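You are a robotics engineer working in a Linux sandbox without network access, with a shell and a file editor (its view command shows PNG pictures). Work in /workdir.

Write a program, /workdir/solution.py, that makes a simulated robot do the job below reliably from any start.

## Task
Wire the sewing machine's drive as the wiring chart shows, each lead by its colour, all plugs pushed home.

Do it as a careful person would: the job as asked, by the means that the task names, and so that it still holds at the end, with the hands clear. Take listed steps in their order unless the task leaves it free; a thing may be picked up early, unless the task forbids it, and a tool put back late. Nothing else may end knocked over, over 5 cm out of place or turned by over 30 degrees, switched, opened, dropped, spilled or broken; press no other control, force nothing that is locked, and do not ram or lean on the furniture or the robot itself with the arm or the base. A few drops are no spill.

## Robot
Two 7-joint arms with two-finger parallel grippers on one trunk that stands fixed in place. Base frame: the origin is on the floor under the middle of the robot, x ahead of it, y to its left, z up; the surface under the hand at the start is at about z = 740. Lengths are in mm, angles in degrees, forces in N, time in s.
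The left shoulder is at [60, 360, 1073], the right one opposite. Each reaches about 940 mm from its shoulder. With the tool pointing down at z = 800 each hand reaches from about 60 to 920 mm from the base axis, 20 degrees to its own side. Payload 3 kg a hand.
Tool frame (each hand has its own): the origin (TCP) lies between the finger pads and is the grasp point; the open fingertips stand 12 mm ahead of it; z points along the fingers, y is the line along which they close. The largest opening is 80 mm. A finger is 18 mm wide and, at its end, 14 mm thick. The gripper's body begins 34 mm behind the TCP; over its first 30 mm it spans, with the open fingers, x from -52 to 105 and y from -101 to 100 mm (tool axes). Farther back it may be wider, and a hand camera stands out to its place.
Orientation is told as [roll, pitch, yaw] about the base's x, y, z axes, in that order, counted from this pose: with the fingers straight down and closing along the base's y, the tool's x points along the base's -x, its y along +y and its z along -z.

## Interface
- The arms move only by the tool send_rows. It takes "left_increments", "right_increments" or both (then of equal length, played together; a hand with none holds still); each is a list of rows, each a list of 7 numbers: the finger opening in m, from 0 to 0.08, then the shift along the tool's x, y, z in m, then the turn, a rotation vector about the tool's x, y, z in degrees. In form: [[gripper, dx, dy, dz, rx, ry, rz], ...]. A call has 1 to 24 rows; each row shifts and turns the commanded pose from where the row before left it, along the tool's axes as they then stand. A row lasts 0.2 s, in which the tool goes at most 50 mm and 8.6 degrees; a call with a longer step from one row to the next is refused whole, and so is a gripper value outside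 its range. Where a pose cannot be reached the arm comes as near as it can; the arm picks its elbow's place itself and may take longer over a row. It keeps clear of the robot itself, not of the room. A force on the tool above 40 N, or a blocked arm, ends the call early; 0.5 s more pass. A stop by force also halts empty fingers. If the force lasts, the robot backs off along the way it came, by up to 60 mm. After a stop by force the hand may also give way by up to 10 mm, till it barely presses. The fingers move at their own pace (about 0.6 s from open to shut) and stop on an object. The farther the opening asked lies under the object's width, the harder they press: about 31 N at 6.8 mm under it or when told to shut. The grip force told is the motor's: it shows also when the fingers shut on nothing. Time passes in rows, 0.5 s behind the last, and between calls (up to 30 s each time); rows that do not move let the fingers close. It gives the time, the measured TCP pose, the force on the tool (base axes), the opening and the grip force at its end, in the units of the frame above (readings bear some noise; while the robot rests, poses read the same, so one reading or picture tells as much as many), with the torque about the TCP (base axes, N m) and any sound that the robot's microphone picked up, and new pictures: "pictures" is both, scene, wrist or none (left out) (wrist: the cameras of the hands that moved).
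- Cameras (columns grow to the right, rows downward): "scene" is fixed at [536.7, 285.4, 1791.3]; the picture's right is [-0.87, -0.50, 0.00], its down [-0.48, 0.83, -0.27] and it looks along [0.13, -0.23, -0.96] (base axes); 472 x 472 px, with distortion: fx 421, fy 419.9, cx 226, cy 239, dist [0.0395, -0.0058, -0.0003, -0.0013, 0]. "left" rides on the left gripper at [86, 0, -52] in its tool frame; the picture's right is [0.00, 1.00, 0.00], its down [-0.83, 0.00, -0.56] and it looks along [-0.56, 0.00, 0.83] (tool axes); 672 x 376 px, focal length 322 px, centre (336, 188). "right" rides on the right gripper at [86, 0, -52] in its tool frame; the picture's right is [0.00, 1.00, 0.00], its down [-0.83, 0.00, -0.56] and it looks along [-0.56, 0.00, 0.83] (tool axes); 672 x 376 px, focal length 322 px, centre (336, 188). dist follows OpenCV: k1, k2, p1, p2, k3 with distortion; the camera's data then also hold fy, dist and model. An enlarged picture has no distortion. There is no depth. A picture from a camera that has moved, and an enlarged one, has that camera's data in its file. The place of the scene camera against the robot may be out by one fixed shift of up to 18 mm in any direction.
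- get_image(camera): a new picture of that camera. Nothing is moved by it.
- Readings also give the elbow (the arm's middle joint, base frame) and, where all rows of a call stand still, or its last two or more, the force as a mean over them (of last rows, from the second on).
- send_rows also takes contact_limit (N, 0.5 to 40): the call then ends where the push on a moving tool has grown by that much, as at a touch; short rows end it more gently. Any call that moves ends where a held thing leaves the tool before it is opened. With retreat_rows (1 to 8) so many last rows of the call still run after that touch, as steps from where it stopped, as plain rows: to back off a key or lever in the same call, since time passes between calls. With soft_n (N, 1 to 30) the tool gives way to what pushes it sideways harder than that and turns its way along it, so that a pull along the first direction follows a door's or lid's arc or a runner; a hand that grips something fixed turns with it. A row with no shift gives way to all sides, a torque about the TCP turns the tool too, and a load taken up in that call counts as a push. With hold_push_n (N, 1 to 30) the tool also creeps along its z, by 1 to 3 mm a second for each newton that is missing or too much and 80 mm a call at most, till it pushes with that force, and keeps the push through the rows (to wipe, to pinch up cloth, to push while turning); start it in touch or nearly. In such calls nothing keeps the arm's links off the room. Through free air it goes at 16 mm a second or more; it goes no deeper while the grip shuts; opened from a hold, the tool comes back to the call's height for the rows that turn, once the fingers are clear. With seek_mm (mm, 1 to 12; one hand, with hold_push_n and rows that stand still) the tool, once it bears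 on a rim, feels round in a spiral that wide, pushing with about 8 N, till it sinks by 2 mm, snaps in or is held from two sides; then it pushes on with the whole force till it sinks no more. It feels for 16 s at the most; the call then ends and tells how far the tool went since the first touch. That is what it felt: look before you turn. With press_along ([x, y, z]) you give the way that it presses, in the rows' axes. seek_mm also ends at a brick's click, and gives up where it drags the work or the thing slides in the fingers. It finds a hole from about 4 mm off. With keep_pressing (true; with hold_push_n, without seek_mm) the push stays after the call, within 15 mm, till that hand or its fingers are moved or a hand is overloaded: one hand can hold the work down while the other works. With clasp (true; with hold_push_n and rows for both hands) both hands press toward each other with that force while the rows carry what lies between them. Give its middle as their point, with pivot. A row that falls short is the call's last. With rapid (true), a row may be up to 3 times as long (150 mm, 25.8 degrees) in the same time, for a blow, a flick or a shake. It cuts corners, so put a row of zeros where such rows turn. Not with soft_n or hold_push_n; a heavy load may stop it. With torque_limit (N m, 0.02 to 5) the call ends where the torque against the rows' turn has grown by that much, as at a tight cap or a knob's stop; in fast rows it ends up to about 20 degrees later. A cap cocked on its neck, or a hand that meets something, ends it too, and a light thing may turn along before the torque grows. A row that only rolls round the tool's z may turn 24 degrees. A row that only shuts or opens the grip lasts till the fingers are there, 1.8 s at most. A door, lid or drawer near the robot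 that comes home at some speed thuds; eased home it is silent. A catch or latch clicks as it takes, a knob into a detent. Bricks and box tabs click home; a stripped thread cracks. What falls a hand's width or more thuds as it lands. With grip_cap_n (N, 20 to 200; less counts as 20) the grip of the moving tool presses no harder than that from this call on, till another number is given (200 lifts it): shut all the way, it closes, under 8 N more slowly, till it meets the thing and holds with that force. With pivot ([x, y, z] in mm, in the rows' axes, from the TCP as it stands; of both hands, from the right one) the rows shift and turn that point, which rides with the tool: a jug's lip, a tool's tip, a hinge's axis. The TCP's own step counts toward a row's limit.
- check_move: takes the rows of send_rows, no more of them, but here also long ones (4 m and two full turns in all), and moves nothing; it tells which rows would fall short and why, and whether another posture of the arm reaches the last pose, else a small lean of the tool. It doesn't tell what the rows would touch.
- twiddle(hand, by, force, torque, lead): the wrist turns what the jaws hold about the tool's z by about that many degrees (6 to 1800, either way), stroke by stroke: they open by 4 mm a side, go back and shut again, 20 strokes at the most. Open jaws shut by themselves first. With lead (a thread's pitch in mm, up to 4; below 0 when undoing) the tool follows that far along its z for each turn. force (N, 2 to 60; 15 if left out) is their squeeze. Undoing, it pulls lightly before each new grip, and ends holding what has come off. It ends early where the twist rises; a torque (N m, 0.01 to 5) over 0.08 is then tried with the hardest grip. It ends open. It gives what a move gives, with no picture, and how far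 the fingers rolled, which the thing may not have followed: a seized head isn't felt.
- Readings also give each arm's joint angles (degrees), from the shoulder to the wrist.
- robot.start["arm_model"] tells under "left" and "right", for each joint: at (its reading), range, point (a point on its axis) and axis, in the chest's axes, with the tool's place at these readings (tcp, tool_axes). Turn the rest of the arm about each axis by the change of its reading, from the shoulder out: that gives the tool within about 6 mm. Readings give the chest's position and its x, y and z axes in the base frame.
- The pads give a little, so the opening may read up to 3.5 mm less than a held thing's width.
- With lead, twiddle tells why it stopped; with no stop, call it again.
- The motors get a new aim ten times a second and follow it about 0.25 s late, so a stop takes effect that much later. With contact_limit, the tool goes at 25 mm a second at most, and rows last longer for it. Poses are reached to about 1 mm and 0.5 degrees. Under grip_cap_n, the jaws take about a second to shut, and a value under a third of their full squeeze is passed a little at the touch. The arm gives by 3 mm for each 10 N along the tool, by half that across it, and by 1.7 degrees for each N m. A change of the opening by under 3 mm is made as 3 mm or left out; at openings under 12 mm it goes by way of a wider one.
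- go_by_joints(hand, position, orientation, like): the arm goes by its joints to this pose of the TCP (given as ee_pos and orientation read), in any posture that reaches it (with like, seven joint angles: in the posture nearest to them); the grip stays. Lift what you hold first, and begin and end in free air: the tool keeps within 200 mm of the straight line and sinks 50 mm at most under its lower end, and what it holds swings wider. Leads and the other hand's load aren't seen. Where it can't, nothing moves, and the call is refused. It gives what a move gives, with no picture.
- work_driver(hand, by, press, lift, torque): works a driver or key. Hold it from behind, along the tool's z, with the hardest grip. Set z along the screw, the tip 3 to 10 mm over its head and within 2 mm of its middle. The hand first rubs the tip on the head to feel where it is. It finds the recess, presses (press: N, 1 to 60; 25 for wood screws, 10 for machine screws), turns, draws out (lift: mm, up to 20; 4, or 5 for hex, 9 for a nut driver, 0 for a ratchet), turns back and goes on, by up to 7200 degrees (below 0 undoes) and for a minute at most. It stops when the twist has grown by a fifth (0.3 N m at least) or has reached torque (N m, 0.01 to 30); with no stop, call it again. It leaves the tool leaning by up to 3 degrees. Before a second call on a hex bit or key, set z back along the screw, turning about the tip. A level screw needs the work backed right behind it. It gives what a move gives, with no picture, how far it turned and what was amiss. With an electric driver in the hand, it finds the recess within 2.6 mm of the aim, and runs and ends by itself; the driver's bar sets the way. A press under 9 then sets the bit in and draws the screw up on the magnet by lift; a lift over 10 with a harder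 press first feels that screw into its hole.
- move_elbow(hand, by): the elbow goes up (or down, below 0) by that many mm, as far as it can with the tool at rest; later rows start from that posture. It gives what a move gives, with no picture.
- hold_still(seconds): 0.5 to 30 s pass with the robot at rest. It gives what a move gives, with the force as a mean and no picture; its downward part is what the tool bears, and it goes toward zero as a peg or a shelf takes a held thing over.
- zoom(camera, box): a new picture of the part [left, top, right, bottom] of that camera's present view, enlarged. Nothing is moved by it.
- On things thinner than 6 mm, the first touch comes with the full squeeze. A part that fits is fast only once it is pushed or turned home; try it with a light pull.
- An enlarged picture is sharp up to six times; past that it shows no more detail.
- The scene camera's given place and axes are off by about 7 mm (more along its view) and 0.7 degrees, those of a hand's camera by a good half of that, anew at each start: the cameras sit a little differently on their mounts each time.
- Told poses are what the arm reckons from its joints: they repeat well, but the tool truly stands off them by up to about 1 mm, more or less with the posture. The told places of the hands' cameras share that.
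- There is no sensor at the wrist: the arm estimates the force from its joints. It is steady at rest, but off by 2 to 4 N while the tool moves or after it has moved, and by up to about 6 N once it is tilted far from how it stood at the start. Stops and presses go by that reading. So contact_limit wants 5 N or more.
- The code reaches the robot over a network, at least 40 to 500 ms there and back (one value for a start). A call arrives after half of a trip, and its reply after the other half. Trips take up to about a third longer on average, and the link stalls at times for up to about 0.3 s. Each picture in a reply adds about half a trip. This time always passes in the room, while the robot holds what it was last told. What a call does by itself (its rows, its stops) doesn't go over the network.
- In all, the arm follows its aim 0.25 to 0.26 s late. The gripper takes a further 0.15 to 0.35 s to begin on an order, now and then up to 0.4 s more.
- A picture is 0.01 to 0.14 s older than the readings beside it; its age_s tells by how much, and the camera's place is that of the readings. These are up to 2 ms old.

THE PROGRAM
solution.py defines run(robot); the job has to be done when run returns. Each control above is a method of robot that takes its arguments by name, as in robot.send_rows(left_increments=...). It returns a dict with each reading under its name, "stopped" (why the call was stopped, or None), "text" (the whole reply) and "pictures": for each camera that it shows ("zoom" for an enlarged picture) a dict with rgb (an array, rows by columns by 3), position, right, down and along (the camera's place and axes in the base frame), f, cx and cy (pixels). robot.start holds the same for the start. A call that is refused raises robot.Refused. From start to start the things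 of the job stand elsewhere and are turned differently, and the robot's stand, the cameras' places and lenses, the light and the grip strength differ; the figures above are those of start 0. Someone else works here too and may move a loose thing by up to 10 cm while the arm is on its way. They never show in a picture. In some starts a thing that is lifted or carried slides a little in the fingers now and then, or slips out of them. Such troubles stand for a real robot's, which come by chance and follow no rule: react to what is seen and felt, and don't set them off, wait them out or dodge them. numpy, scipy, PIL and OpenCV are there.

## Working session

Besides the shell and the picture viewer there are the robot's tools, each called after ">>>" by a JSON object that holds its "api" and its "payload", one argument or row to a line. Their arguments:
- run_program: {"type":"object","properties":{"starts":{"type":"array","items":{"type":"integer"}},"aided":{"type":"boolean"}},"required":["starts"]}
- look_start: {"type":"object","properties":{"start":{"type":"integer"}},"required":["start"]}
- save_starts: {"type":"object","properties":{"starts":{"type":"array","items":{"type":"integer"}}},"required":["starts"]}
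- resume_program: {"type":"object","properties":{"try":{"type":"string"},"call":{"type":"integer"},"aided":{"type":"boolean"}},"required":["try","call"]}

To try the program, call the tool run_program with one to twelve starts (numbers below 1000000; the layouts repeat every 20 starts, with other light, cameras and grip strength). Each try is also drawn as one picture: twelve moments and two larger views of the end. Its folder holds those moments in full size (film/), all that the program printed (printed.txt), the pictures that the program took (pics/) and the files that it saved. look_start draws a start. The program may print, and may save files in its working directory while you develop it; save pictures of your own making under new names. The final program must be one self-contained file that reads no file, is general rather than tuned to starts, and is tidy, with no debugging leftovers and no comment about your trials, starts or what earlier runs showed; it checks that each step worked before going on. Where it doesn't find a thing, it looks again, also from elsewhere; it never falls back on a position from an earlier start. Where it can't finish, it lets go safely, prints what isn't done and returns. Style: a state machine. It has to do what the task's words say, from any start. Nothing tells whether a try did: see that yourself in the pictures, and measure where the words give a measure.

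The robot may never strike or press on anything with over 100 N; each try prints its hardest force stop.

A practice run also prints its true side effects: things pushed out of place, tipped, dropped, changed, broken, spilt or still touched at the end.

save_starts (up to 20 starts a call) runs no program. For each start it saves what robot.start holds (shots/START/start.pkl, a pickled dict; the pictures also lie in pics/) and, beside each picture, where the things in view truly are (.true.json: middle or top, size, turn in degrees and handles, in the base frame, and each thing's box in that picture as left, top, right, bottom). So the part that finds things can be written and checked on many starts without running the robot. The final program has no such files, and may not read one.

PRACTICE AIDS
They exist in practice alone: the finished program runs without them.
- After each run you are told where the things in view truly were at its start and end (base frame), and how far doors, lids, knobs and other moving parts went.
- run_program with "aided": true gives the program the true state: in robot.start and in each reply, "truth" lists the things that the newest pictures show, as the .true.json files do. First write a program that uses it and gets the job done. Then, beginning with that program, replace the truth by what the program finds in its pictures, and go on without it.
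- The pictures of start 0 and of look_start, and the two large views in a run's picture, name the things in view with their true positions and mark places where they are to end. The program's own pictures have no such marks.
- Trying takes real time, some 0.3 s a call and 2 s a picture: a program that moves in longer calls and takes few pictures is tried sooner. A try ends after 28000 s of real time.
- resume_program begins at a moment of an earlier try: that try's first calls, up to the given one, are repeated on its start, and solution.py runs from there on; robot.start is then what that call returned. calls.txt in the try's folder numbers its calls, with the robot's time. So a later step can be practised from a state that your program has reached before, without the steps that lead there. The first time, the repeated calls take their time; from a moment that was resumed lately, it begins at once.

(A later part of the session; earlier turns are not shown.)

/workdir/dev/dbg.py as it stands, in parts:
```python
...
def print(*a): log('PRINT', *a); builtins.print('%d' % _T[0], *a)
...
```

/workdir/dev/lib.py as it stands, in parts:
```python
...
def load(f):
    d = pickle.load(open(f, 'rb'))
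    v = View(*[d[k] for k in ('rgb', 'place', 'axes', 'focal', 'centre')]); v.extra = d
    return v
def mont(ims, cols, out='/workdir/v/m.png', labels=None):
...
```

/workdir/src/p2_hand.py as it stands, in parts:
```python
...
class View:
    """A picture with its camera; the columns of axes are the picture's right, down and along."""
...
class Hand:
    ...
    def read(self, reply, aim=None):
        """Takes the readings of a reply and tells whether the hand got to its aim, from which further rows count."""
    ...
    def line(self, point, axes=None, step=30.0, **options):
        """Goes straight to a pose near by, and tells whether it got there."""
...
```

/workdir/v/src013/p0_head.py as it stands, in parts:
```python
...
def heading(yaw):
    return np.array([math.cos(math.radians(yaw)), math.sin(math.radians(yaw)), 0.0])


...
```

```bash
cd /workdir && cat src/p3*.py src/p4*.py dev/dbg.py dev/s.py dev/l.sh dev/show.py dev/lib.py; ls runs | tail -30; nproc
```

```text
def beside(image, outlines, gap, count=1):
    """The image's values just inside and just outside a batch of outlines that run clockwise in the picture."""
    along = np.diff(outlines, axis=1)[:, :, None]
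    inward = along[..., ::-1] * [-1, 1] / (np.linalg.norm(along, axis=-1, keepdims=True) + 1e-9)
    on = outlines[:, :-1, None] + along * ((np.arange(count) + 0.5) / count)[:, None]
    return [sample(image, (on + side * gap * inward).reshape(len(outlines), -1, 2)) for side in (1, -1)]


def climb(score, start, steps, rounds=5):
    """The parameters near start with the highest score, by ever finer grids; score takes a batch."""
    best, steps = np.array(start, float), np.array(steps, float)
    around = grid(*[range(-2, 3)] * len(best))
    for _ in range(rounds):
        scores = score(best + around * steps)
        best = best + around[np.argmax(scores)] * steps
        steps *= 0.5
    return best, scores.max()


def log_picture(view, blur=0.7):
    return np.log(cv2.GaussianBlur(view.rgb.astype(np.float32), (0, 0), blur) + 12)


# The outline of a dark finger pad at the full opening, in the axes of a camera that sits as it should.
PAD = np.array([[51, 55.1, 97.4], [51, 40.0, 87.0], [51, 38.8, 84.9], [51, 30.4, 98.7], [40, 30.3, 97.9],
                [40, 33.6, 100.3], [40, 34.6, 98.9], [40, 37.0, 102.9], [40, 41.3, 104.7], [40, 45.8, 101.8]])


def camera_shift(view):
    """How far the camera sits off its told place, in its own axes, from where it sees the open fingers."""
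    grey = log_picture(view).mean(2)

    def score(shifts, gap):
        pads = [view.place + (pad - shifts[:, None]) @ view.axes.T for pad in (PAD * [-1, 1, 1], PAD[::-1])]
        sides = [beside(grey, view.project(pad), gap, 5) for pad in pads]
        return np.mean([np.clip(np.nan_to_num(outer - inner), -0.2, 0.8) for inner, outer in sides], (0, 2))

    shifts = grid(np.arange(-10, 10.1, 1), np.arange(-10, 10.1, 1), np.arange(-16, 16.1, 2))
    return climb(lambda batch: score(batch, 1.0), shifts[np.argmax(score(shifts, 3.0))], [0.5, 0.5, 1.0])


def ring(width, height, square):
    """A closed outline across the x axis: a rectangle or an ellipse."""
    angles = np.radians(np.arange(0, 361, 45))
    across = np.stack([np.cos(angles), np.sin(angles)], 1)
    across = np.round(across) if square else across * 1.05
    return np.column_stack([np.zeros(len(angles)), across * [width / 2, height / 2]])


HOLES = {'flat': ring(13, 9.5, True), 'thick': ring(10.6, 10.6, False), 'thin': ring(6.6, 6.6, False)}
CONTROL_PITCH = 39.0


def hole_score(view, grey, kind, centres):
    """How much darker it is inside a socket's outline than on its rim or outside, all the way round."""
    outlines = view.project(centres[:, None] + HOLES[kind])
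    inner, outer = beside(grey, outlines, 1.6, 2)
    rim = beside(grey, outlines, 0.0, 2)[0]
    contrast = np.clip(np.nan_to_num(np.maximum(rim, outer) - inner), -0.5, 1.2)
    return contrast.mean(1) - contrast.std(1)


def find_control_unit(view):
    """The middle of the control unit's six sockets, and how well they match."""
    grey, steps = log_picture(view).mean(2), 30
    ys = np.arange(-450, 450, CONTROL_PITCH / steps)
    best = (None, -np.inf)
    for x in np.arange(view.place[0] + 120, view.place[0] + 560, 2.0):
        line = np.column_stack([np.full(len(ys), x), ys, np.full(len(ys), TABLE + SOCKET_HEIGHT)])
        scores = {kind: hole_score(view, grey, kind, line) for kind in HOLES}
        match = np.mean([np.roll(scores[SOCKET_KINDS[str(index + 1)]], index * steps) for index in range(6)], 0)
        if match.max() > best[1]:
            best = (line[np.argmax(match)] - 2.5 * CONTROL_PITCH * Y, match.max())
    return best


def sight_holes(view, face):
    """The sockets that a picture shows on the plane of the units' faces: (y, kind, pixel) for each."""
    grey, kinds = log_picture(view).mean(2), list(HOLES)
    reach = 0.93 * np.linalg.norm([face - view.place[0], view.place[2] - TABLE - SOCKET_HEIGHT])
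    centres = grid([face], view.place[1] + np.arange(-reach, reach, 0.7),
                   TABLE + SOCKET_HEIGHT + np.arange(-6, 6.1, 0.75))
    scores = np.array([hole_score(view, grey, kind, centres) for kind in kinds])
    found = []
    while scores.max() > 0.18:
        index, place = np.unravel_index(np.argmax(scores), scores.shape)
        kind, near = kinds[index], centres[place]
        off, _ = climb(lambda batch: hole_score(view, grey, kind, near + batch @ [Y, Z]), [0, 0], [0.3, 0.3], 3)
        if abs(near[1] - view.place[1]) < reach - 8:
            found.append((near[1] + off[0], kind, view.project(near + off @ [Y, Z])))
        scores[:, np.abs(centres[:, 1] - near[1]) < 20] = 0
    return found


def name_sockets(sightings, middle, side):
    """Rough y of the sockets by name: the control unit's by number, the others by their order and shape."""
    ys = {str(number): middle[1] + (3.5 - number) * CONTROL_PITCH for number in range(1, 7)}
    reached = 3 * CONTROL_PITCH
    for name in UNIT_SOCKETS[side]:
        beyond = [side * (y - middle[1]) for y, kind, _ in sightings if kind == SOCKET_KINDS[name]]
        beyond = [distance for distance in beyond if reached + 30 < distance < reached + 135]
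        if not beyond:
            raise Trouble(f'the socket {name} is not seen')
        reached = np.median([distance for distance in beyond if distance < min(beyond) + 15])
        ys[name] = middle[1] + side * reached
    return ys


def locate_sockets(wide, close, shift, middle, side):
    """The sockets' places by name and the camera's mount, fitted together to a wide and some close pictures."""
    mount = np.r_[shift, 0, 0, 0]
    views = [wide] + close
    sightings = [sight_holes(view.remounted(mount), middle[0]) for view in views]
    ys = name_sockets(sum(sightings[1:], []), middle, side)
    seen = [(view, index, pixel) for view, holes in zip(views, sightings) for y, _, pixel in holes
            for index, rough in enumerate(ys.values()) if abs(y - rough) < 12]
    pads = PAD.mean(0) * [0, 1, 1]
    start = np.r_[mount, middle[0], middle[2], list(ys.values())]

    def misfit(x):
        errors = [(x[:3] + Rot.from_rotvec(x[3:6], degrees=True).apply(pads - shift) - pads) * 2, x[3:6], (x - start)[8:] / 100]
        for view, index, pixel in seen:
            socket, true = np.array([x[6], x[8 + index], x[7]]), view.remounted(x[:6])
            errors.append((true.project(socket) - pixel) * ((socket - true.place) @ true.axes[:, 2]) / true.focal)
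        return np.concatenate(errors)

    fit = least_squares(misfit, start, loss='soft_l1', f_scale=0.4)
    if len(seen) < 12 or np.percentile(np.abs(fit.fun), 90) > 1.0:
        raise Trouble('the pictures of the sockets disagree')
    return {name: np.array([fit.x[6], y, fit.x[7]]) for name, y in zip(ys, fit.x[8:])}, fit.x[:6]


# A plug's own axes: the origin in the middle of its body, x toward its metal tip, z up.
BODY_SIZES = {'flat': (17.0, 14.0), 'thick': (18.0, 18.0), 'thin': (13.0, 13.0)}
TIP_LENGTHS = {'flat': 12.0, 'thick': 12.0, 'thin': 9.0}
BODY_END = 14.0
SLEEVE_END = -25.0
HUES = {'red': (1.0, -0.5, -0.5), 'yellow': (0.7, 0.4, -1.0), 'green': (-0.7, 0.8, -0.1), 'blue': (-0.8, -0.15, 1.0)}


@dataclass
class Plug:
    """A plug as it lies on the table, or as it stands out of a socket."""
    colour: str
    x: float
    y: float
    yaw: float
    match: float = 0.0
    seated: bool = False

    @property
    def kind(self):
        return CHART[self.colour][0]

    @property
    def width(self):
        return BODY_SIZES[self.kind][0]

    @property
    def pose(self):
        return np.array([self.x, self.y, self.yaw])

    @property
    def middle(self):
        return np.array([self.x, self.y, TABLE + (SOCKET_HEIGHT if self.seated else BODY_SIZES[self.kind][1] / 2)])

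    def body(self, inset=0.0):
        """Points round both ends of the body, in the plug's axes."""
        width, height = BODY_SIZES[self.kind]
        end = ring(width - 2 * inset, height - 2 * inset, self.kind == 'flat')
        return np.vstack([end + (BODY_END - inset) * X, end - (BODY_END - inset) * X])

    def placed(self, points, poses=None):
        """Points of the plug's axes in the base frame, for its own pose or for a batch of (x, y, yaw)."""
        if poses is None:
            return self.placed(points, self.pose[None])[0]
        origins = np.column_stack([poses[:, :2], np.full(len(poses), self.middle[2])])
        return origins[:, None] + points @ turn(Z, np.radians(poses[:, 2])).transpose(0, 2, 1)

    def distance(self, points):
        """How far points lie outside the plug, seen from above."""
        offset = points[..., :2] - self.middle[:2]
        along, aside = offset @ heading(self.yaw)[:2], np.abs(offset @ heading(self.yaw + 90)[:2])
        half = self.width / 2 - (0 if self.kind == 'flat' else 0.7)
        parts = (-BODY_END, BODY_END, half), (0, BODY_END + TIP_LENGTHS[self.kind], half - 3), (SLEEVE_END, 0, 3.5)
        gaps = [np.maximum(np.maximum(back - along, along - front), aside - side) for back, front, side in parts]
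        return np.min(gaps, 0).astype(np.float32)

    def contour(self, view):
        """The points of the body that make its outline in a picture, clockwise and closed."""
        points = self.body()
        hull = cv2.convexHull(view.project(self.placed(points)).astype(np.float32), returnPoints=False)[:, 0]
        return points[np.r_[hull, hull[0]]]


def ramp(value, low, high):
    return np.clip((value - low) / (high - low), 0, 1)


def table_grid(low, high, step, height):
    xs, ys = np.meshgrid(np.arange(low[0], high[0], step), np.arange(low[1], high[1], step), indexing='ij')
    return np.dstack([xs, ys, np.full_like(xs, height)])


def colour_maps(view, area):
    """For each lead's colour, how much every pixel has of it, judged against the bare table round it."""
    picture = log_picture(view, 0.6)
    bare = view.sample(picture, table_grid(*area, 3.0, TABLE)).reshape(-1, 3)
    picture -= np.nanmedian(bare, 0)
    light = picture.mean(2)
    tint = picture - light[..., None]
    strength = np.linalg.norm(tint, axis=2)
    maps = {'all': picture}
    for colour, hue in HUES.items():
        hue = np.array(hue, np.float32) - np.mean(hue, dtype=np.float32)
        agreement = tint @ hue / np.linalg.norm(hue) / (strength + 1e-6)
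        maps[colour] = ramp(agreement, 0.80, 0.90) * ramp(strength, 0.12, 0.36)
    grey = 1 - ramp(strength, 0.14, 0.28)
    small = cv2.resize(light, None, fx=0.2, fy=0.2, interpolation=cv2.INTER_AREA)
    around = np.maximum(cv2.resize(percentile_filter(small, 72, 21), light.shape[::-1]), -0.25)
    maps['black'] = grey * ramp(around - light, 0.35, 0.70)
    maps['white'] = grey * ramp(light - around, 0.02, 0.18)
    return maps


def along_contour(view, image, plug, poses, gap):
    """An image's values inside and outside a plug's outline for a batch of poses, and each sample's share of it."""
    outlines = view.project(plug.placed(plug.contour(view), poses))
    shares = np.repeat(np.linalg.norm(np.diff(outlines[0], axis=0), axis=1), 4)
    return *beside(image, outlines, gap, 4), shares / shares.sum()


def plug_score(view, maps, plug, poses):
    """How well poses of a plug fit a picture: a body of its colour, and a black sleeve and a cord behind it."""
    def at(name, points):
        return np.nan_to_num(view.sample(maps[name], plug.placed(np.array(points, float), poses))).mean(1)

    own, half = plug.colour, plug.width / 2
    scale = view.focal / np.linalg.norm(plug.middle - view.place)
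    inner, outer, shares = along_contour(view, maps[own], plug, poses, 2.0 * scale)
    if own == 'white':
        inner = np.fmax(inner, along_contour(view, maps[own], plug, poses, 4.5 * scale)[0])
    edge = np.nan_to_num(inner - outer) @ shares
    filled = at(own, grid([-8, -4, 0, 5, 10], [-half / 2, 0, half / 2], [3]))
    sleeve = at('black', [[-21, 0, 0], [-22.5, 0, 0], [-19, 0, 1]])
    cord = np.max([at(own, [[-29, aside, -2], [-32, aside * 1.3, -2]]) for aside in (-2, 0, 2)], 0)
    cord -= at(own, grid([-28, -31], [-8, 8], [0]))
    tip = 1 - at(own if own != 'white' else 'black', grid([21, 24, 27], [0], [1]))
    return edge * (0.15 + 0.35 * filled + 0.25 * sleeve + 0.15 * cord + 0.1 * tip)


def edge_score(view, picture, plug, poses):
    """How sharply the picture changes across a plug's outline."""
    inner, outer, shares = along_contour(view, picture, plug, poses, 0.9)
    return np.tanh(np.linalg.norm(np.nan_to_num(inner - outer), axis=-1) / 0.5) @ shares


def fit_plug(view, maps, plug, steps=(1.5, 1.5, 5.0)):
    """The pose near a guess at which a plug fits best, first by its colours, then by its edges too."""
    pose = plug.pose
    for sharp in (0, 1):
        pose, _ = climb(lambda poses: plug_score(view, maps, plug, poses) + sharp * edge_score(view, maps['all'], plug, poses),
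                        pose, np.array(steps) / (1 + 2 * sharp), 3)
        plug = Plug(plug.colour, pose[0], pose[1], wrap(pose[2]))
    return replace(plug, match=plug_score(view, maps, plug, pose[None])[0])


def find_plugs(view, maps, area, colour):
    """The plugs of one colour that lie on an area of the table, the clearest first."""
    points = table_grid(*area, 1.0, TABLE + 8)
    disc = cv2.getStructuringElement(cv2.MORPH_ELLIPSE, (13, 13)).astype(np.float32)
    solid = cv2.filter2D(np.nan_to_num(view.sample(maps[colour], points)), -1, disc / disc.sum())
    solid += cv2.GaussianBlur(solid, (0, 0), 6) - 1.5 * cv2.blur(solid, (71, 71))
    found = []
    for _ in range(8):
        row, column = np.unravel_index(np.argmax(solid), solid.shape)
        if solid[row, column] < 0.5:
            break
        cv2.circle(solid, (column, row), 14, 0, -1)
        x, y, _ = points[row, column]
        tries = []
        for yaw in range(-180, 180, 20):
            poses = grid(x + np.arange(-6, 7, 2), y + np.arange(-6, 7, 2), [yaw - 5, yaw + 5])
            scores = plug_score(view, maps, Plug(colour, x, y, yaw), poses)
            tries.append(Plug(colour, *poses[np.argmax(scores)], scores.max()))
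        found.append(fit_plug(view, maps, max(tries, key=lambda plug: plug.match)))
    plugs = []
    for plug in sorted(found, key=lambda plug: -plug.match):
        if plug.match > 0.25 and all(np.linalg.norm(plug.middle - other.middle) > 13 for other in plugs):
            plugs.append(plug)
    return plugs


def fit_seated(view, maps, colour, socket):
    """The plug that best fits a picture as standing straight out of a socket, home or not."""
    plug = Plug(colour, socket[0] - BODY_END, socket[1], 0.0, seated=True)
    poses = plug.pose + grid(np.arange(-12, 4.1, 0.5), np.arange(-2, 2.1), [-6, 0, 6])
    matches = plug_score(view, maps, plug, poses)
    best = np.argmax(matches + edge_score(view, maps['all'], plug, poses))
    return Plug(colour, *poses[best], matches[best], True)




import pickle, time, builtins, traceback
np.set_printoptions(precision=1, suppress=True, linewidth=200)
_log = open('log.txt', 'w'); _n = [0]; _T = [0.0]; _job = [None]; _state = ['']; _calls = [0]
def log(*a): builtins.print('%6.1f c%d' % (_T[0], _calls[0]), *a, file=_log, flush=True)
def print(*a): log('PRINT', *a); builtins.print('%d' % _T[0], *a)
def _plug(p): return p and '%s(%.1f %.1f %.0f m%.2f)' % (p.colour, p.x, p.y, p.yaw, p.match)
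def _g(g): return g and '%s %s (%.0f %.0f %.0f) sk%.0f ln%.0f op%.0f%s c%.1f' % (_plug(g.plug), g.hold.upper(), g.x, g.y, g.yaw, g.skew, g.lean, g.opening, ' RUN%d' % g.run_in if g.run_in else '', g.cost)
class _Robot:
    def __init__(s, r): s.r = r; s.start = r.start; s.Refused = r.Refused; s.truth = None
    def __getattr__(s, name):
        def call(**kw):
            try: rep = getattr(s.r, name)(**kw)
            except s.Refused as e: _calls[0] += 1; log('   REFUSED', name, e); raise
            _calls[0] += 1
            _T[0] = rep.get('t', _T[0]); s.truth = rep.get('truth')
            h = kw.get('hand') or ('left' if 'left_increments' in kw else 'right')
            if name == 'check_move' and 'short' in rep['text']: log('    SHORT', rep['text'][:200])
            if h + '_ee_pos' in rep:
                opt = {k: v for k, v in kw.items() if k in ('contact_limit', 'hold_push_n', 'seek_mm', 'seconds')}
                extra = [l for l in rep['text'].split('\n') if l and not l.startswith(('t:', 'left_', 'right_', 'chest', 'stops so far')) and 'joints allow' not in l]
                extra = [l.replace('the force on the tool changed by as much as was asked', 'touch').split('; the commanded')[0].replace('(the readings are from after the stop)', '').replace(' hand)', ')') for l in extra]
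                log('   ', name[:4], h[0], opt or '', rep[h + '_ee_pos'], rep[h + '_orientation'], 'F', rep[h + '_ft_force'], 'w', rep[h + '_grip_width'], rep[h + '_finger_force'], 'J', np.round(rep[h + '_joint angles']).astype(int), '|'.join(extra)[:400])
            return rep
        return call
def keep(name, view, **extra):
    _n[0] += 1
    j = _job[0]
    d = dict(view.__dict__, truth=j.robot.truth, tcp=j.hand.tcp, tool=j.hand.axes, width=j.hand.width, sockets=j.sockets.get(j.hand), seated=dict(j.bench.seated) if j.bench else {}, socket=j.socket,
             plug=j.grasp and dict(j.grasp.plug.__dict__), hand=j.hand.name, mount=j.hand.mount, **extra)
    pickle.dump(d, open('%03d_%s.pkl' % (_n[0], name), 'wb')); log('    pic %03d_%s' % (_n[0], name))
_look = Hand.look
def _look2(self, *a, **k):
    v = _look(self, *a, **k); keep(_state[0], v); return v
Hand.look = _look2
EXTRA_AFTER = ()
def _wrap(name):
    f = getattr(Job, name)
    def g(self):
        _state[0] = name; log('STATE', name, self.hand.name); t = time.process_time(); c0 = _calls[0]
        r = f(self)
        if name == 'look':
            log('  plugs', *[_plug(p) for p in self.plugs or []])
            log('  grasp', _g(self.grasp) + ' %s' % self.socket if r.__name__ == 'approach' else '-> ' + r.__name__, 'cpu %.1f' % (time.process_time() - t))
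        if name == 'move_aside': log('  NOTE spot', _g(self.grasp).split(') ', 1)[1], 'w', self.hand.width)
        if name == 'survey': log('  sockets', self.sockets[self.hand], self.hand.mount)
        if name == 'take': log('  NOTE took w %.1f dz %.1f' % (self.hand.width, self.hand.tcp[2] - self.grasp.pose()[0][2]), r.__name__)
        if name == 'touch_face': log('  NOTE face hold %.1f' % (self.sockets[self.hand][self.socket][0] - self.touch[0] - TIP_LENGTHS[self.grasp.plug.kind] - BODY_END), r.__name__)
        if name in ('enter', 'push_home'): log('  NOTE', name, 'n%d' % (_calls[0] - c0), self.hand.tcp - self.touch, 'snap' * ('snap' in self.hand.heard))
        if name == 'push_from_behind': log('  NOTE behind', self.hand.tcp - self.sockets[self.hand][self.socket], 'snap' * ('snap' in self.hand.heard))
        if name == 'check': log('  NOTE gaps', {k: round(float(v), 1) for k, v in self.gaps.items()})
        if name in EXTRA_AFTER: _state[0] = 'after_' + name; self.hand.look()
        return r
    g.__name__ = name; setattr(Job, name, g)
for _s in ('change_hands survey look approach take move_aside put_down rise carry touch_face enter push_home let_go take_back push_from_behind reach_behind check recover finish topple unhook regrip').split():
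    if hasattr(Job, _s): _wrap(_s)
def run(robot):
    j = _job[0] = Job(_Robot(robot))
    try: j.run()
    except Exception: log(traceback.format_exc()); raise
    builtins.print('END t=%d' % _T[0], 'vacant', [n for c in CHART for n in j.vacant(c)], 'tries', sum(j.tries.values()), 'troubles', j.troubles)
import re,sys,glob
for run in sorted(f for p in sys.argv[1].split(',') for f in glob.glob('/workdir/runs/'+p)):
    print('==',run.split('/')[-1]); line=''; sock=None; F=Y=0
    for l in open(run+'/log.txt'):
        l=re.sub(r' +',' ',l.strip()); t=l.split(' ')[0].split('.')[0]; c=l.split(' ')[1] if ' ' in l else ''
        if ' sockets {' in l and not F:
            m=re.search(r"'3': array\(\[ ?([-\d.]+) ?, +([-\d.]+)",l); F,Y=float(m[1]),float(m[2])-19.5; print('F %.0f Y %.0f'%(F,Y))
        m=re.search(r' grasp (\w+)\((\S+) (\S+) (\S+) m(\S+)\) (\w+) \([^)]*\) (.*) cpu',l)
        if m:
            if line: print(line)
            line='%s %s %s d%.0f y%.0f %s° %s %s'%(t,c,m[1],F-float(m[2]),float(m[3])-Y,m[4],m[6].replace('BEHIND',''),m[7].replace('ln30 ','').replace('sk0 ',''))
        elif 'NOTE spot' in l:
            m=re.search(r'\((\S+) (\S+) (\S+)\).* c(\S+)',l); line+=' |to d%.0f y%.0f %s° c%s'%(F-float(m[1]),float(m[2])-Y,m[3],m[4])
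        elif 'NOTE' in l:
            x=l.split('NOTE ')[1]
            x=re.sub(r'took w (\S+) dz (\S+) \w+',lambda m:'w'+m[1]+(' dz'+m[2] if abs(float(m[2]))>1 else ''),x).replace('face hold ','h').replace(' enter','').replace('push_home','P').replace('enter','E')
            x=re.sub(r'\[ ?(\S+) +(\S+) +(\S+?) ?\]',lambda m:m[1]+('(%s,%s)'%(m[2],m[3]) if max(abs(float(m[2])),abs(float(m[3])))>1.2 else ''),x)
            if not x.startswith('P n0'): line+=' |'+x
        elif 'PRINT' in l: line+=' !!'+c+' '+l.split('PRINT ')[1]
        elif 'SHORT' in l: line+=' SHORT'
        elif 'REFUSED' in l or 'Error' in l: line+=' !!'+l[:150]
        else:
            for k in re.findall(r'limit at \d+|pop|thud|left the tool|blocked',l): line+=' <'+c+' '+k+'>'
    print(line)
#!/bin/bash
awk -v a=$2 -v b=$3 '{n=substr($2,2)+0; if (n>=a && n<=b) print}' /workdir/runs/$1/log.txt | grep -v -E "plugs |pic " | sed -E "$( [ -z "$4" ] && echo 's/J \[[^]]*\]//;') s/ +/ /g; s/\{'contact_limit': ([0-9]+)\}/L\1/; s/, / /g; s/send //; s/stopped in row/row/; s/\((left|right)\)//; s/^ ?[0-9.]+ //" | cut -c1-220
exec(open('/workdir/dev/lib.py').read())
run, pat = sys.argv[1], sys.argv[2]
fs = sorted(f for p in pat.split(',') for f in glob.glob(f'/workdir/runs/{run}/{p}.pkl'))
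a = sys.argv[3:] + [None] * 4
if a[0]: fs = eval('fs[%s]' % a[0])
cols = int(a[1] or 3); z = float(a[2] or 0.75); crop = eval(a[3]) if a[3] else (0, 0, 10000, 10000)
mont([cv2.resize(load(f).rgb[crop[1]:crop[3], crop[0]:crop[2]], None, fx=z, fy=z, interpolation=cv2.INTER_AREA if z < 1 else cv2.INTER_CUBIC) for f in fs], cols, labels=[f.split('/')[-2][-2:] + ' ' + os.path.basename(f)[:-4] for f in fs])
import pickle, glob, json, time, sys, os
for _f in sorted(glob.glob('/workdir/src/p[0-9]*.py')): exec(compile(open(_f).read(), _f, 'exec'))
np.set_printoptions(precision=1, suppress=True, linewidth=200)
def load(f):
    d = pickle.load(open(f, 'rb'))
    v = View(*[d[k] for k in ('rgb', 'place', 'axes', 'focal', 'centre')]); v.extra = d
    return v
def mont(ims, cols, out='/workdir/v/m.png', labels=None):
    h = max(i.shape[0] for i in ims); w = max(i.shape[1] for i in ims)
    W = np.zeros((h * ((len(ims) + cols - 1) // cols), w * cols, 3), np.uint8)
    for k, i in enumerate(ims):
        i = np.nan_to_num(i)
        if i.ndim == 2: i = np.dstack([i] * 3)
        i = np.ascontiguousarray(np.clip(i, 0, 255).astype(np.uint8))
        if labels: cv2.putText(i, str(labels[k]), (3, 14), cv2.FONT_HERSHEY_SIMPLEX, 0.5, (255, 0, 255), 1)
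        W[k // cols * h:k // cols * h + i.shape[0], k % cols * w:k % cols * w + i.shape[1]] = i
    cv2.imwrite(out, W[..., ::-1])
011_start1
011_start2
011_start3
011_start4
011_start5
011_start6
011_start7
011_start8
011_start9
012_start0
012_start1
012_start2
012_start3
013_start1
013_start3
013_start4
013_start5
013_start6
013_start7
013_start8
013_start9
014_start0
014_start1
014_start3
015_start0
016_start0
016_start1
016_start2
016_start3
017_start0
2
```

View /workdir/start0/pics/000_scene.png

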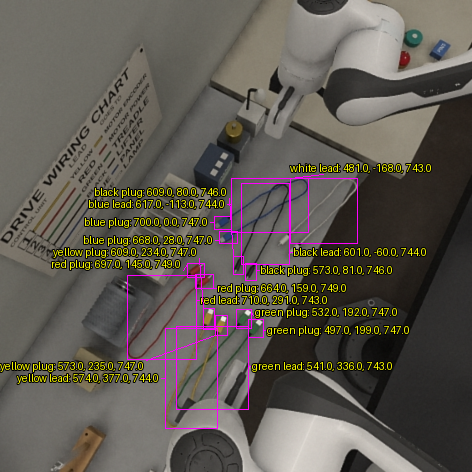

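```bash
cd /workdir && ls shots shots/0 shots/0/pics dev; cat > dev/t_chart.py <<'E'
exec(open('/workdir/dev/lib.py').read())
ims=[]
for k in range(20):
    s=pickle.load(open(f'/workdir/shots/{k}/start.pkl','rb'))
    p=s['pictures']['scene']
    v=View(p['rgb'],np.array(p['position']),np.array([p['right'],p['down'],p['along']]).T,p['f'],np.array([p['cx'],p['cy']]))
    t=json.load(open(glob.glob(f'/workdir/shots/{k}/pics/*scene*.true.json')[0]))
    if k==0: print(str(t)[:1500])
    ims.append(p['rgb'][30:300,0:170])
mont([cv2.resize(i,None,fx=1.0,fy=1.0) for i in ims],10)
E
python dev/t_chart.py
```

```text
dev:
arm.py
base.py
cal.pkl
dbg.py
e1.py
e2.py
e3.py
e4.py
e5.py
e6.py
e7.py
geo.py
kin.py
l.sh
lib.py
mont.py
r1.py
r2.py
s.py
s.sh
show.py
t_arm.py
t_ba.py
t_hov.py
t_maps.py
t_pad.py
t_pad2.py
t_pad3.py
t_plan.py
t_plug.py
t_poke.py
t_post.py
t_route.py
t_seat.py
t_sock.py
t_surv.py
x1.py
x2.py

shots:
0
1
10
11
12
13
14
15
16
17
18
19
2
3
4
5
6
7
8
9

shots/0:
pics
start.pkl

shots/0/pics:
000_left.json
000_left.png
000_left.true.json
000_right.json
000_right.png
000_right.true.json
000_scene.json
000_scene.png
000_scene.true.json
{'time_s': 0.0, 'things': [{'name': 'red lead', 'centre': [710.0, 291.0, 743.0], 'corners': [[673.0, 181.0, 749.0], [706.0, 167.0, 749.0], [737.0, 397.0, 742.0], [712.0, 401.0, 742.0]], 'top_z': 749.0, 'box': [127, 275, 196, 359]}, {'name': 'red plug', 'centre': [697.0, 145.0, 749.0], 'size': [18.0, 18.0, 51.0], 'yaw': -23.0, 'tilt': 90, 'foot_top_z': [740.0, 758.0], 'box': [187, 263, 204, 277]}, {'name': 'red plug', 'centre': [664.0, 159.0, 749.0], 'size': [18.0, 18.0, 51.0], 'yaw': -23.0, 'tilt': 90, 'foot_top_z': [739.0, 759.0], 'box': [195, 274, 213, 288]}, {'name': 'yellow lead', 'centre': [574.0, 377.0, 744.0], 'corners': [[548.0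, 483.0, 743.0], [571.0, 258.0, 747.0], [606.0, 258.0, 747.0], [575.0, 482.0, 742.0]], 'top_z': 747.0, 'box': [165, 328, 217, 428]}, {'name': 'yellow plug', 'centre': [609.0, 234.0, 747.0], 'size': [17.0, 14.0, 51.0], 'yaw': 8.0, 'tilt': 90, 'foot_top_z': [740.0, 754.0], 'box': [203, 308, 214, 329]}, {'name': 'yellow plug', 'centre': [573.0, 235.0, 747.0], 'size': [17.0, 14.0, 51.0], 'yaw': 5.0, 'tilt': 90, 'foot_top_z': [740.0, 754.0], 'box': [215, 315, 227, 335]}, {'name': 'green lead', 'centre': [541.0, 336.0, 743.0], 'corners': [[501.0, 222.0, 747.0], [536.0, 215.0, 747.0], [575.0, 439.0, 742.0], [549.0, 440.0, 742.0]], 'top_z': 747.0, 'box': [176, 326, 248, 409]}, {'name': 'green plug', 'centre': [532.0, 192.0, 747.0], 'size': [17.0, 14.0, 51.0], 'yaw': -9.0, 'tilt': 90, 'foot_top_z': [740.0, 754.0], 'box': [236, 309, 251, 328]}, {'name': '
```

View /workdir/v/m.png

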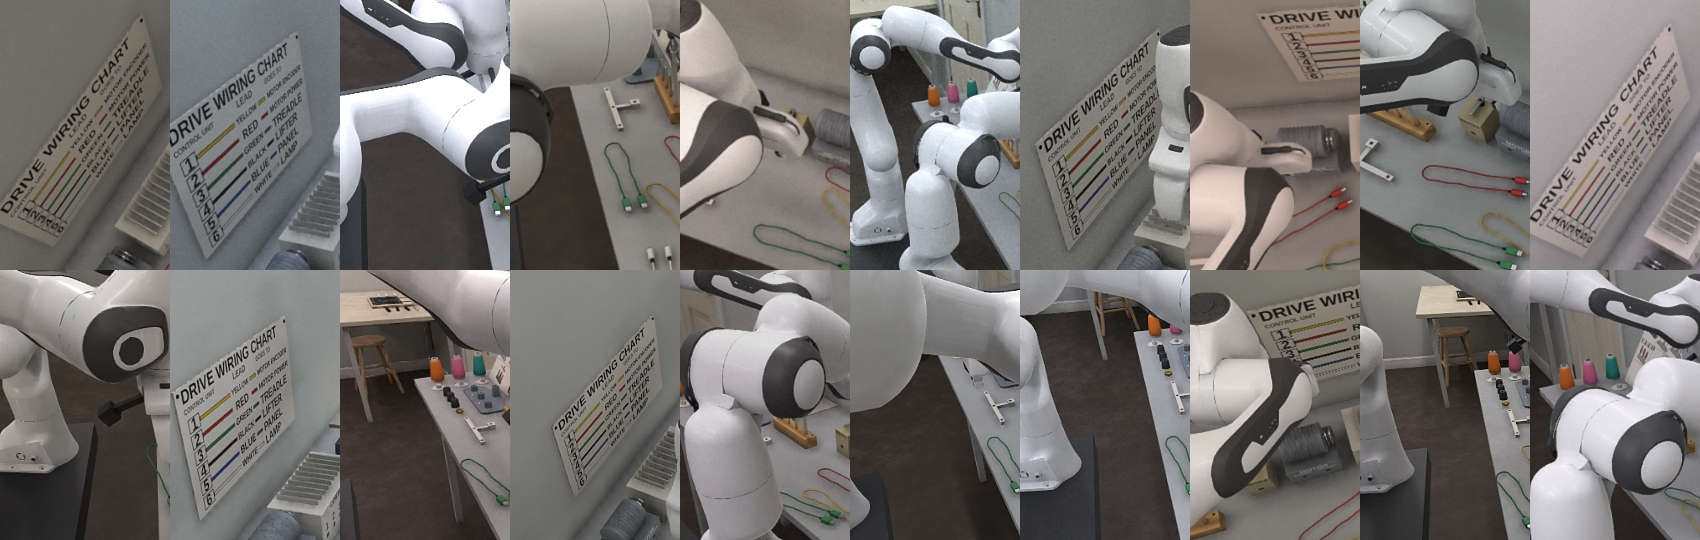

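```bash
cd /workdir && cat > dev/t_lay.py <<'E'
exec(open('/workdir/dev/lib.py').read())
ims=[]
BGR={'red':(220,0,0),'yellow':(200,170,0),'green':(0,150,0),'blue':(0,60,255),'black':(0,0,0),'white':(255,255,255)}
for k in range(20):
    things={}
    for f in glob.glob(f'/workdir/shots/{k}/pics/*.true.json'):
        for t in json.load(open(f))['things']: things[(t['name'],tuple(t.get('centre',())))]=t
    if k==0: print(sorted({n for n,_ in things}))
    leads=[t for t in things.values() if t['name'].endswith(' lead')]
    plugs=[t for t in things.values() if t['name'].endswith(' plug')]
    print(k, ' '.join('%s(%.0f,%.0f,%.0f)'%(t['name'][:3],*t['centre'][:2],t['yaw']) for t in plugs)) if k<0 else None
    im=np.full((190,430,3),170,np.uint8)
    xs=[t['centre'][0] for t in plugs]
    P=lambda p:(int(215-(p[1]-75)*0.42),int((790-p[0])*0.42))
    for t in leads:
        cv2.polylines(im,[np.array([P(c) for c in t['corners']])],True,BGR[t['name'].split()[0]],1)
    for t in plugs:
        h=heading(t['yaw']+90)*25
        c=np.array(t['centre'])
        cv2.line(im,P(c-h),P(c+h),BGR[t['name'].split()[0]],6)
    im[:2]=0; im[:,:2]=0
    ims.append(im)
mont(ims,4,labels=range(20))
E
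python dev/t_lay.py; python dev/s.py '016_start[0-3]' | sed -E 's/the (left|right) hand is held up at \[[^]]*\]/HELD/g' | cut -c1-190 | head -120
```

```text
['black lead', 'black plug', 'blue lead', 'blue plug', 'green lead', 'green plug', 'red lead', 'red plug', 'white lead', 'yellow lead', 'yellow plug']
== 016_start0
F 746 Y 100
20 c14 blue d77 y-74 62°  sk-15 op31 c2.3 None |w16.5 |to d218 y9 62° c3.0
62 c34 blue d40 y-96 59°  sk-38 op47 c2.9 None |w16.2 |to d95 y-72 44° c1.3
123 c69 red d81 y59 -110° BODY sk128 ln10 op60 c7.0 None |w17.6 |to d134 y52 85° c4.3
159 c89 red d48 y45 -109° BODY sk128 ln10 op60 c7.4 None |w17.8 |to d157 y-82 116° c14.5
201 c109 yellow d173 y136 -85°  op23 c1.8 1 |w16.2 |h9.8 |E n1 2. |P n4 9.7 |behind -45.4(-0.4,3.7) !!c149 rise: HELD |gaps {'1': 2.0}
289 c153 yellow d138 y135 -74°  sk8 op29 c1.3 encoder |w16.5 |h9.7 |E n1 7.7 |P n1 12.9 snap
351 c186 blue d214 y18 95°  sk8 op29 c0.9 5 |w16.5 |h9.3 |E n1 3.7 |P n2 13. snap
413 c217 black d130 y-13 90°  sk15 op27 c2.2 lifter |w11.9 |h10.1 |E n1 3. |P n2 9.6 snap
481 c248 blue d48 y-23 80° BODY sk-98 ln10 op66 c12.8 None |w40.5 dz1.9 |to d92 y-22 -18° c1.7
515 c268 blue d78 y-29 88°  sk-45 op47 c6.7 panel |w16.2 |h19.7 |E n1 7.6 |P n1 12.9 snap
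579 c300 red d148 y17 -109°  op24 c0.4 power |w17.3 |h12.3 |E n1 4.7 |P n3 13.9(0.2,-3.5) snap !!c329 rise: HELD !!c332 rise: HELD !!c335 rise: HELD !!c338 rise: HELD !!c341 rise: HELD
655 c343 green d249 y96 -90°  op23 c1.9 3 |w16.2 |h9.4 |E n1 7.6 |P n2 13.1 snap
721 c375 green d151 y71 -92°  sk15 op43 c2.3 treadle <c383 limit at 94> |w17.6 dz6.1 !!c386 move_aside: HELD
753 c393 green d142 y55 -85°  sk15 op35 c2.3 treadle |w16.2 dz1.6 !!c407 carry: HELD
802 c416 red d73 y143 -112° BODY sk158 op36 c6.2 None |w17.0 |to d160 y174 113° c2.6
841 c436 red d119 y215 -42°  sk-22 op36 c5.3 2 |w17.0 |h16.0 |E n1 4.4 |P n3 13.7 snap
915 c471 black d183 y-11 82°  sk8 op23 c0.8 4 |w11.6 |h8.4 |E n1 3.3 |P n2 9.5 snap
982 c507 green d141 y249 42°  sk30 op35 c3.0 treadle !!c511 approach: the green plug is not where it was seen
1004 c519 green d138 y247 42°  sk-30 op39 c3.1 treadle |w13.5 dz1.1 |to d166 y271 42° c0.7
1046 c543 green d165 y268 60°  sk8 op39 c2.0 treadle |w14.0 |to d146 y275 60° c1.0
1083 c565 green d144 y270 55°  op25 c0.4 treadle |w13.5 |to d174 y277 55° c0.5
1121 c589 green d177 y271 66°  op25 c0.4 treadle !!c593 approach: the green plug is not where it was seen
1149 c606 green d176 y271 67°  sk22 op35 c1.9 treadle !!c610 approach: the green plug is not where it was seen
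1174 c620 green d177 y271 67°  sk45 op51 c3.4 treadle |w13.5 |to d206 y277 67° c0.6 <c647 thud>
1224 c650 white d247 y-126 68°  op25 RUN34 c5.0 6 |w2.7 dz2.9 |to d219 y-58 52° c4.0
1265 c671 white d194 y-40 45°  op19 c0.7 6 |w11.6 dz3.7 |h8.9 |E n1 3.7 |P n1 9.5 snap
1322 c701 white d184 y-86 78°  sk-8 op21 RUN34 c6.0 lamp |w11.3 |h18.1 |E n1 4.7 |P n1 9.5 snap
1393 c736 green d161 y-72 -64°  op25 c0.4 treadle |w14.0 |to d191 y-64 -64° c0.7
1437 c763 green d182 y-70 -75°  op25 c0.4 treadle |w14.0 |to d165 y-47 -75° c0.6 |gaps {'1': 2.5, 'encoder': -2.0, 'power': -2.5, '3': -0.5, '2': -2.0} |gaps {'5': -1.0, 'lifter': 0.5, 'pane
== 016_start1
F 695 Y 101
24 c14 blue d88 y-136 102°  sk-45 op39 c5.4 None |w16.2 |to d129 y-204 102° c4.6
68 c34 blue d54 y-131 90° BODY sk-68 ln10 op60 c8.4 None |w30.4 |to d92 y-162 22° c2.2
136 c67 red d76 y-15 -70° BODY sk52 ln10 op54 c5.7 None |w30.2 |to d218 y-58 -17° c2.5
182 c87 red d44 y-3 -67°  sk45 ln26 op52 c5.4 None |w16.8 |to d94 y4 -52° c3.1
222 c107 red d220 y-59 -102°  sk15 op32 c1.4 2 |w16.8 |h10.0 |E n1 4.3 |P n2 13.2 snap
295 c138 red d79 y-16 -72°  sk45 ln26 op52 c5.5 power |w16.8 |h16.9 |E n1 7.1 |P n2 13.9(-0.6,-1.3) snap
379 c173 blue d133 y-192 97°  op25 c0.4 5 |w17.4 |h16.2 |E n3 0.5(8.1,2.6) !!c204 take_back: HELD !!c210 rise: HELD !!c213 rise: HELD !!c216 rise: HELD
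480 c223 blue d55 y-150 86° BODY sk-68 ln10 op60 c7.3 None |w16.2 |to d92 y-165 26° c3.7
520 c242 blue d151 y-178 95°  op51 c3.0 5 |w16.5 |h14.6 |E n3 0.7 !!c283 rise: HELD
621 c286 blue d153 y-168 86°  op43 c1.0 5 |w17.4 |h11.7 |E n1 5.5 |P n3 13.3(-1.,-1.3) snap
696 c318 blue d32 y-145 32°  sk-15 op35 c1.4 panel |w16.2 |h13.3 |E n1 4.2 |P n2 13.1 snap
773 c352 green d182 y25 -75°  op25 c3.2 3 |w16.2 |h10.1 |E n1 7.7 |P n1 12.9 snap
841 c383 green d67 y40 -45°  sk30 op35 c3.5 treadle |w16.2 dz3.4 |h13.5 |E n2 9.2(-1.2,1.4) |P n2 13.6 snap
931 c419 black d153 y-28 112°  op19 c0.3 4 |w11.9 |h9.4 |E n1 3.9 |P n1 9.4 snap
995 c449 white d235 y-180 80°  sk-8 op19 RUN34 c5.8 6 |w11.6 |h11.1 |E n1 2.7 |P n2 10.2 snap
1074 c483 white d171 y-196 -15°  op39 c1.9 lamp |w11.3 dz3.1 |h9.5 |E n1 3.4 |P n1 9.4 snap
1145 c514 yellow d165 y179 -106°  op29 RUN22 c6.6 1 |w15.7 dz3.3 |h21.5 |E n1 5. |P n1 13.2 snap
1215 c546 yellow d142 y130 -155°  op25 c1.0 encoder |w16.2 !!1246.3 c562 REFUSED go_by_joints it found no way there; nothing moved !!1249.5 c564 REFUSED go_by_joints it found no way there; n
1302 c587 black d161 y-78 -133°  op47 c2.8 lifter |w5.2 SHORT !!c598 move_aside: the right hand has no free way to [497. 41. 765.]
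1348 c607 black d37 y24 9° CORD sk-15 op18 c11.6 None |w2.6 |to d125 y1 29° c1.9
1388 c626 black d86 y23 23°  op19 c0.3 lifter |w11.6 |h10.0 |E n1 3.2 |P n3 11.6(-0.6,-2.) snap |gaps {'5': 0.0, 'panel': -1.0, '4': 1.0, '6': 1.0, 'lamp': 0.0, 'lifter': 1.5} |gaps {'2': -1
== 016_start2
F 744 Y 150
52 c28 red d100 y51 -102°  sk45 op44 c4.3 None |w16.8 |to d133 y90 -87° c2.0
91 c48 red d65 y51 -81°  sk45 op52 c3.4 None |w17.0 |to d104 y11 -36° c5.7
131 c68 red d94 y0 -73°  sk15 op32 c1.5 power |w16.7 |h8.6 |E n1 6.7 |P n2 13.1 snap
204 c100 red d161 y116 -72°  op52 c2.3 2 |w16.8 |h9.5 |E n1 7.6 |P n1 13.3 snap
273 c132 blue d115 y-165 83°  op25 RUN22 c3.4 5 |w16.3 |h8.5 |E n1 4.8 |P n2 13.1 snap
346 c166 blue d67 y-162 19°  op25 c0.4 panel |w16.3 |h10.2 |E n1 6.7 |P n1 13.3 snap
414 c199 black d114 y-52 52°  sk15 op27 c2.4 None |w11.8 dz3.7 |to d176 y-58 52° c1.6
453 c218 yellow d207 y1 -68°  sk22 op35 c1.9 1 |w16.4 |h10.6 |E n1 7.2 |P n1 12.9 snap
519 c249 green d258 y129 -78°  op25 c0.4 3 |w16.3 |h9.5 |E n1 7.3 |P n2 12.9 snap
591 c281 green d152 y128 -26°  op43 c1.4 treadle |w19.4 !!c295 move_aside: HELD !!c301 rise: HELD !!c304 rise: HELD
648 c311 green d158 y98 -22°  op23 c2.0 treadle |w16.2 dz3.5 |h10.7 |E n1 7.8 |P n1 13. snap
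721 c343 black d169 y-45 60°  sk22 op31 c1.8 4 |w11.8 |h9.3 |E n1 2.8 |P n3 10.1 snap
789 c375 white d248 y-130 90°  sk-8 op21 RUN22 c3.6 6 |w3.4 |to d159 y-139 90° c7.5
834 c396 white d210 y-96 92°  op19 c2.6 6 |w11.8 dz2.4 |h6.5 |E n1 4. |P n1 9.8 snap !!c426 look: the right hand has no free way to [683. 120. 946.] !!c426 look: the right hand has no free w
== 016_start3
F 645 Y 100
19 c14 blue d99 y-173 110°  sk-45 op51 c4.5 None |w16.0 |to d133 y-212 80° c2.8
53 c34 blue d64 y-160 99° BODY sk-60 op66 c6.8 None |w16.3 |to d94 y-114 39° c4.0 <c51 thud>
110 c67 red d77 y165 -88°  sk45 op48 c3.5 None |w16.7 |to d133 y189 -88° c2.6
143 c87 red d42 y171 -66°  sk45 op52 c4.1 None |w16.6 SHORT |to d222 y101 -36° c3.8
182 c110 yellow d116 y-6 -77°  ln26 op23 c4.2 1 |w16.2 |h8.9 |E n1 7.8 |P n1 13. snap
238 c141 yellow d82 y5 -72°  sk45 ln26 op51 c5.4 encoder |w16.0 |h21.5 |E n1 8.1 |P n1 13.2 snap
298 c173 blue d134 y-121 90°  op29 RUN22 c4.2 5 |w16.1 dz3.1 |h11.6 |E n1 7.4 |P n1 12.9 snap
356 c206 black d181 y-104 72°  op19 c1.3 4 |w11.0 dz3.2 |h10.5 |E n1 4.7 |P n2 8.7 snap
416 c238 white d227 y32 86°  op19 c0.3 6 |w11.5 |h7.2 |E n1 4.2 |P n1 9.6 snap
473 c268 black d95 y-43 95°  sk-45 op47 c4.8 lifter !!c275 take: the fingers met something at the black plug !!c280 rise: HELD
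499 c282 white d191 y33 92°  op19 c0.3 lamp |w11.8 |h7.0 |E n1 4.9 |P n1 9.5 snap
573 c315 red d207 y85 -55°  sk8 op28 c0.9 2 !!c322 take: the fingers met something at the red plug
596 c329 red d207 y85 -53°  sk30 op40 c2.3 2 |w16.8 |h15.1 |E n1 7.1 |P n2 13.1 snap
661 c364 red d130 y127 -62°  op32 c3.8 power |w16.6 dz3.0 |h11.6 |E n2 7.8 |P n3 14.8 snap
735 c401 black d90 y-28 117° BODY sk-150 op36 c5.3 None |w11.9 |to d167 y-50 -108° c2.9
773 c422 black d166 y-44 119°  op19 c0.5 lifter |w11.8 !!802.0 c436 REFUSED go_by_joints it found no way there; nothing moved !!804.1 c438 REFUSED go_by_joints it found no way there; nothing
843 c458 green d236 y173 -88°  sk8 op51 c3.4 3 !!c465 take: the fingers met something at the green plug
867 c472 green d236 y173 -88°  op29 RUN22 c3.9 3 |w15.8 dz3.2 |h18.4 |E n1 6.2 |P n2 13.3 snap
939 c511 green d217 y151 -92°  sk-8 op47 c2.9 treadle !!c517 take: the fingers met something at the green plug
964 c523 green d209 y145 13°  sk-8 op29 c1.6 treadle |w16.3 !!c538 carry: HELD !!c546 rise: HELD
1004 c549 green d155 y200 8°  op23 c1.2 treadle !!c555 take: the fingers met something at the green plug
1028 c562 green d154 y200 8°  sk22 op35 c3.5 treadle |w16.0 dz3.3 |h12.8 |E n2 5.(-1.,-6.) |P n4 7.(-1.1,-6.1) |behind -45.7(-0.2,4.6) |gaps {'1': -0.5, 'encoder': -1.0, '2': 0.0, 'power': -
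1222 c666 blue d22 y4 79° CORD sk-45 op48 c18.9 None |w1.0 |to d162 y-108 24° c3.0 !!c684 rise: HELD !!c688 rise: HELD !!c691 rise: HELD !!c694 rise: HELD !!c697 rise: HELD !!c700 rise: HELD
```

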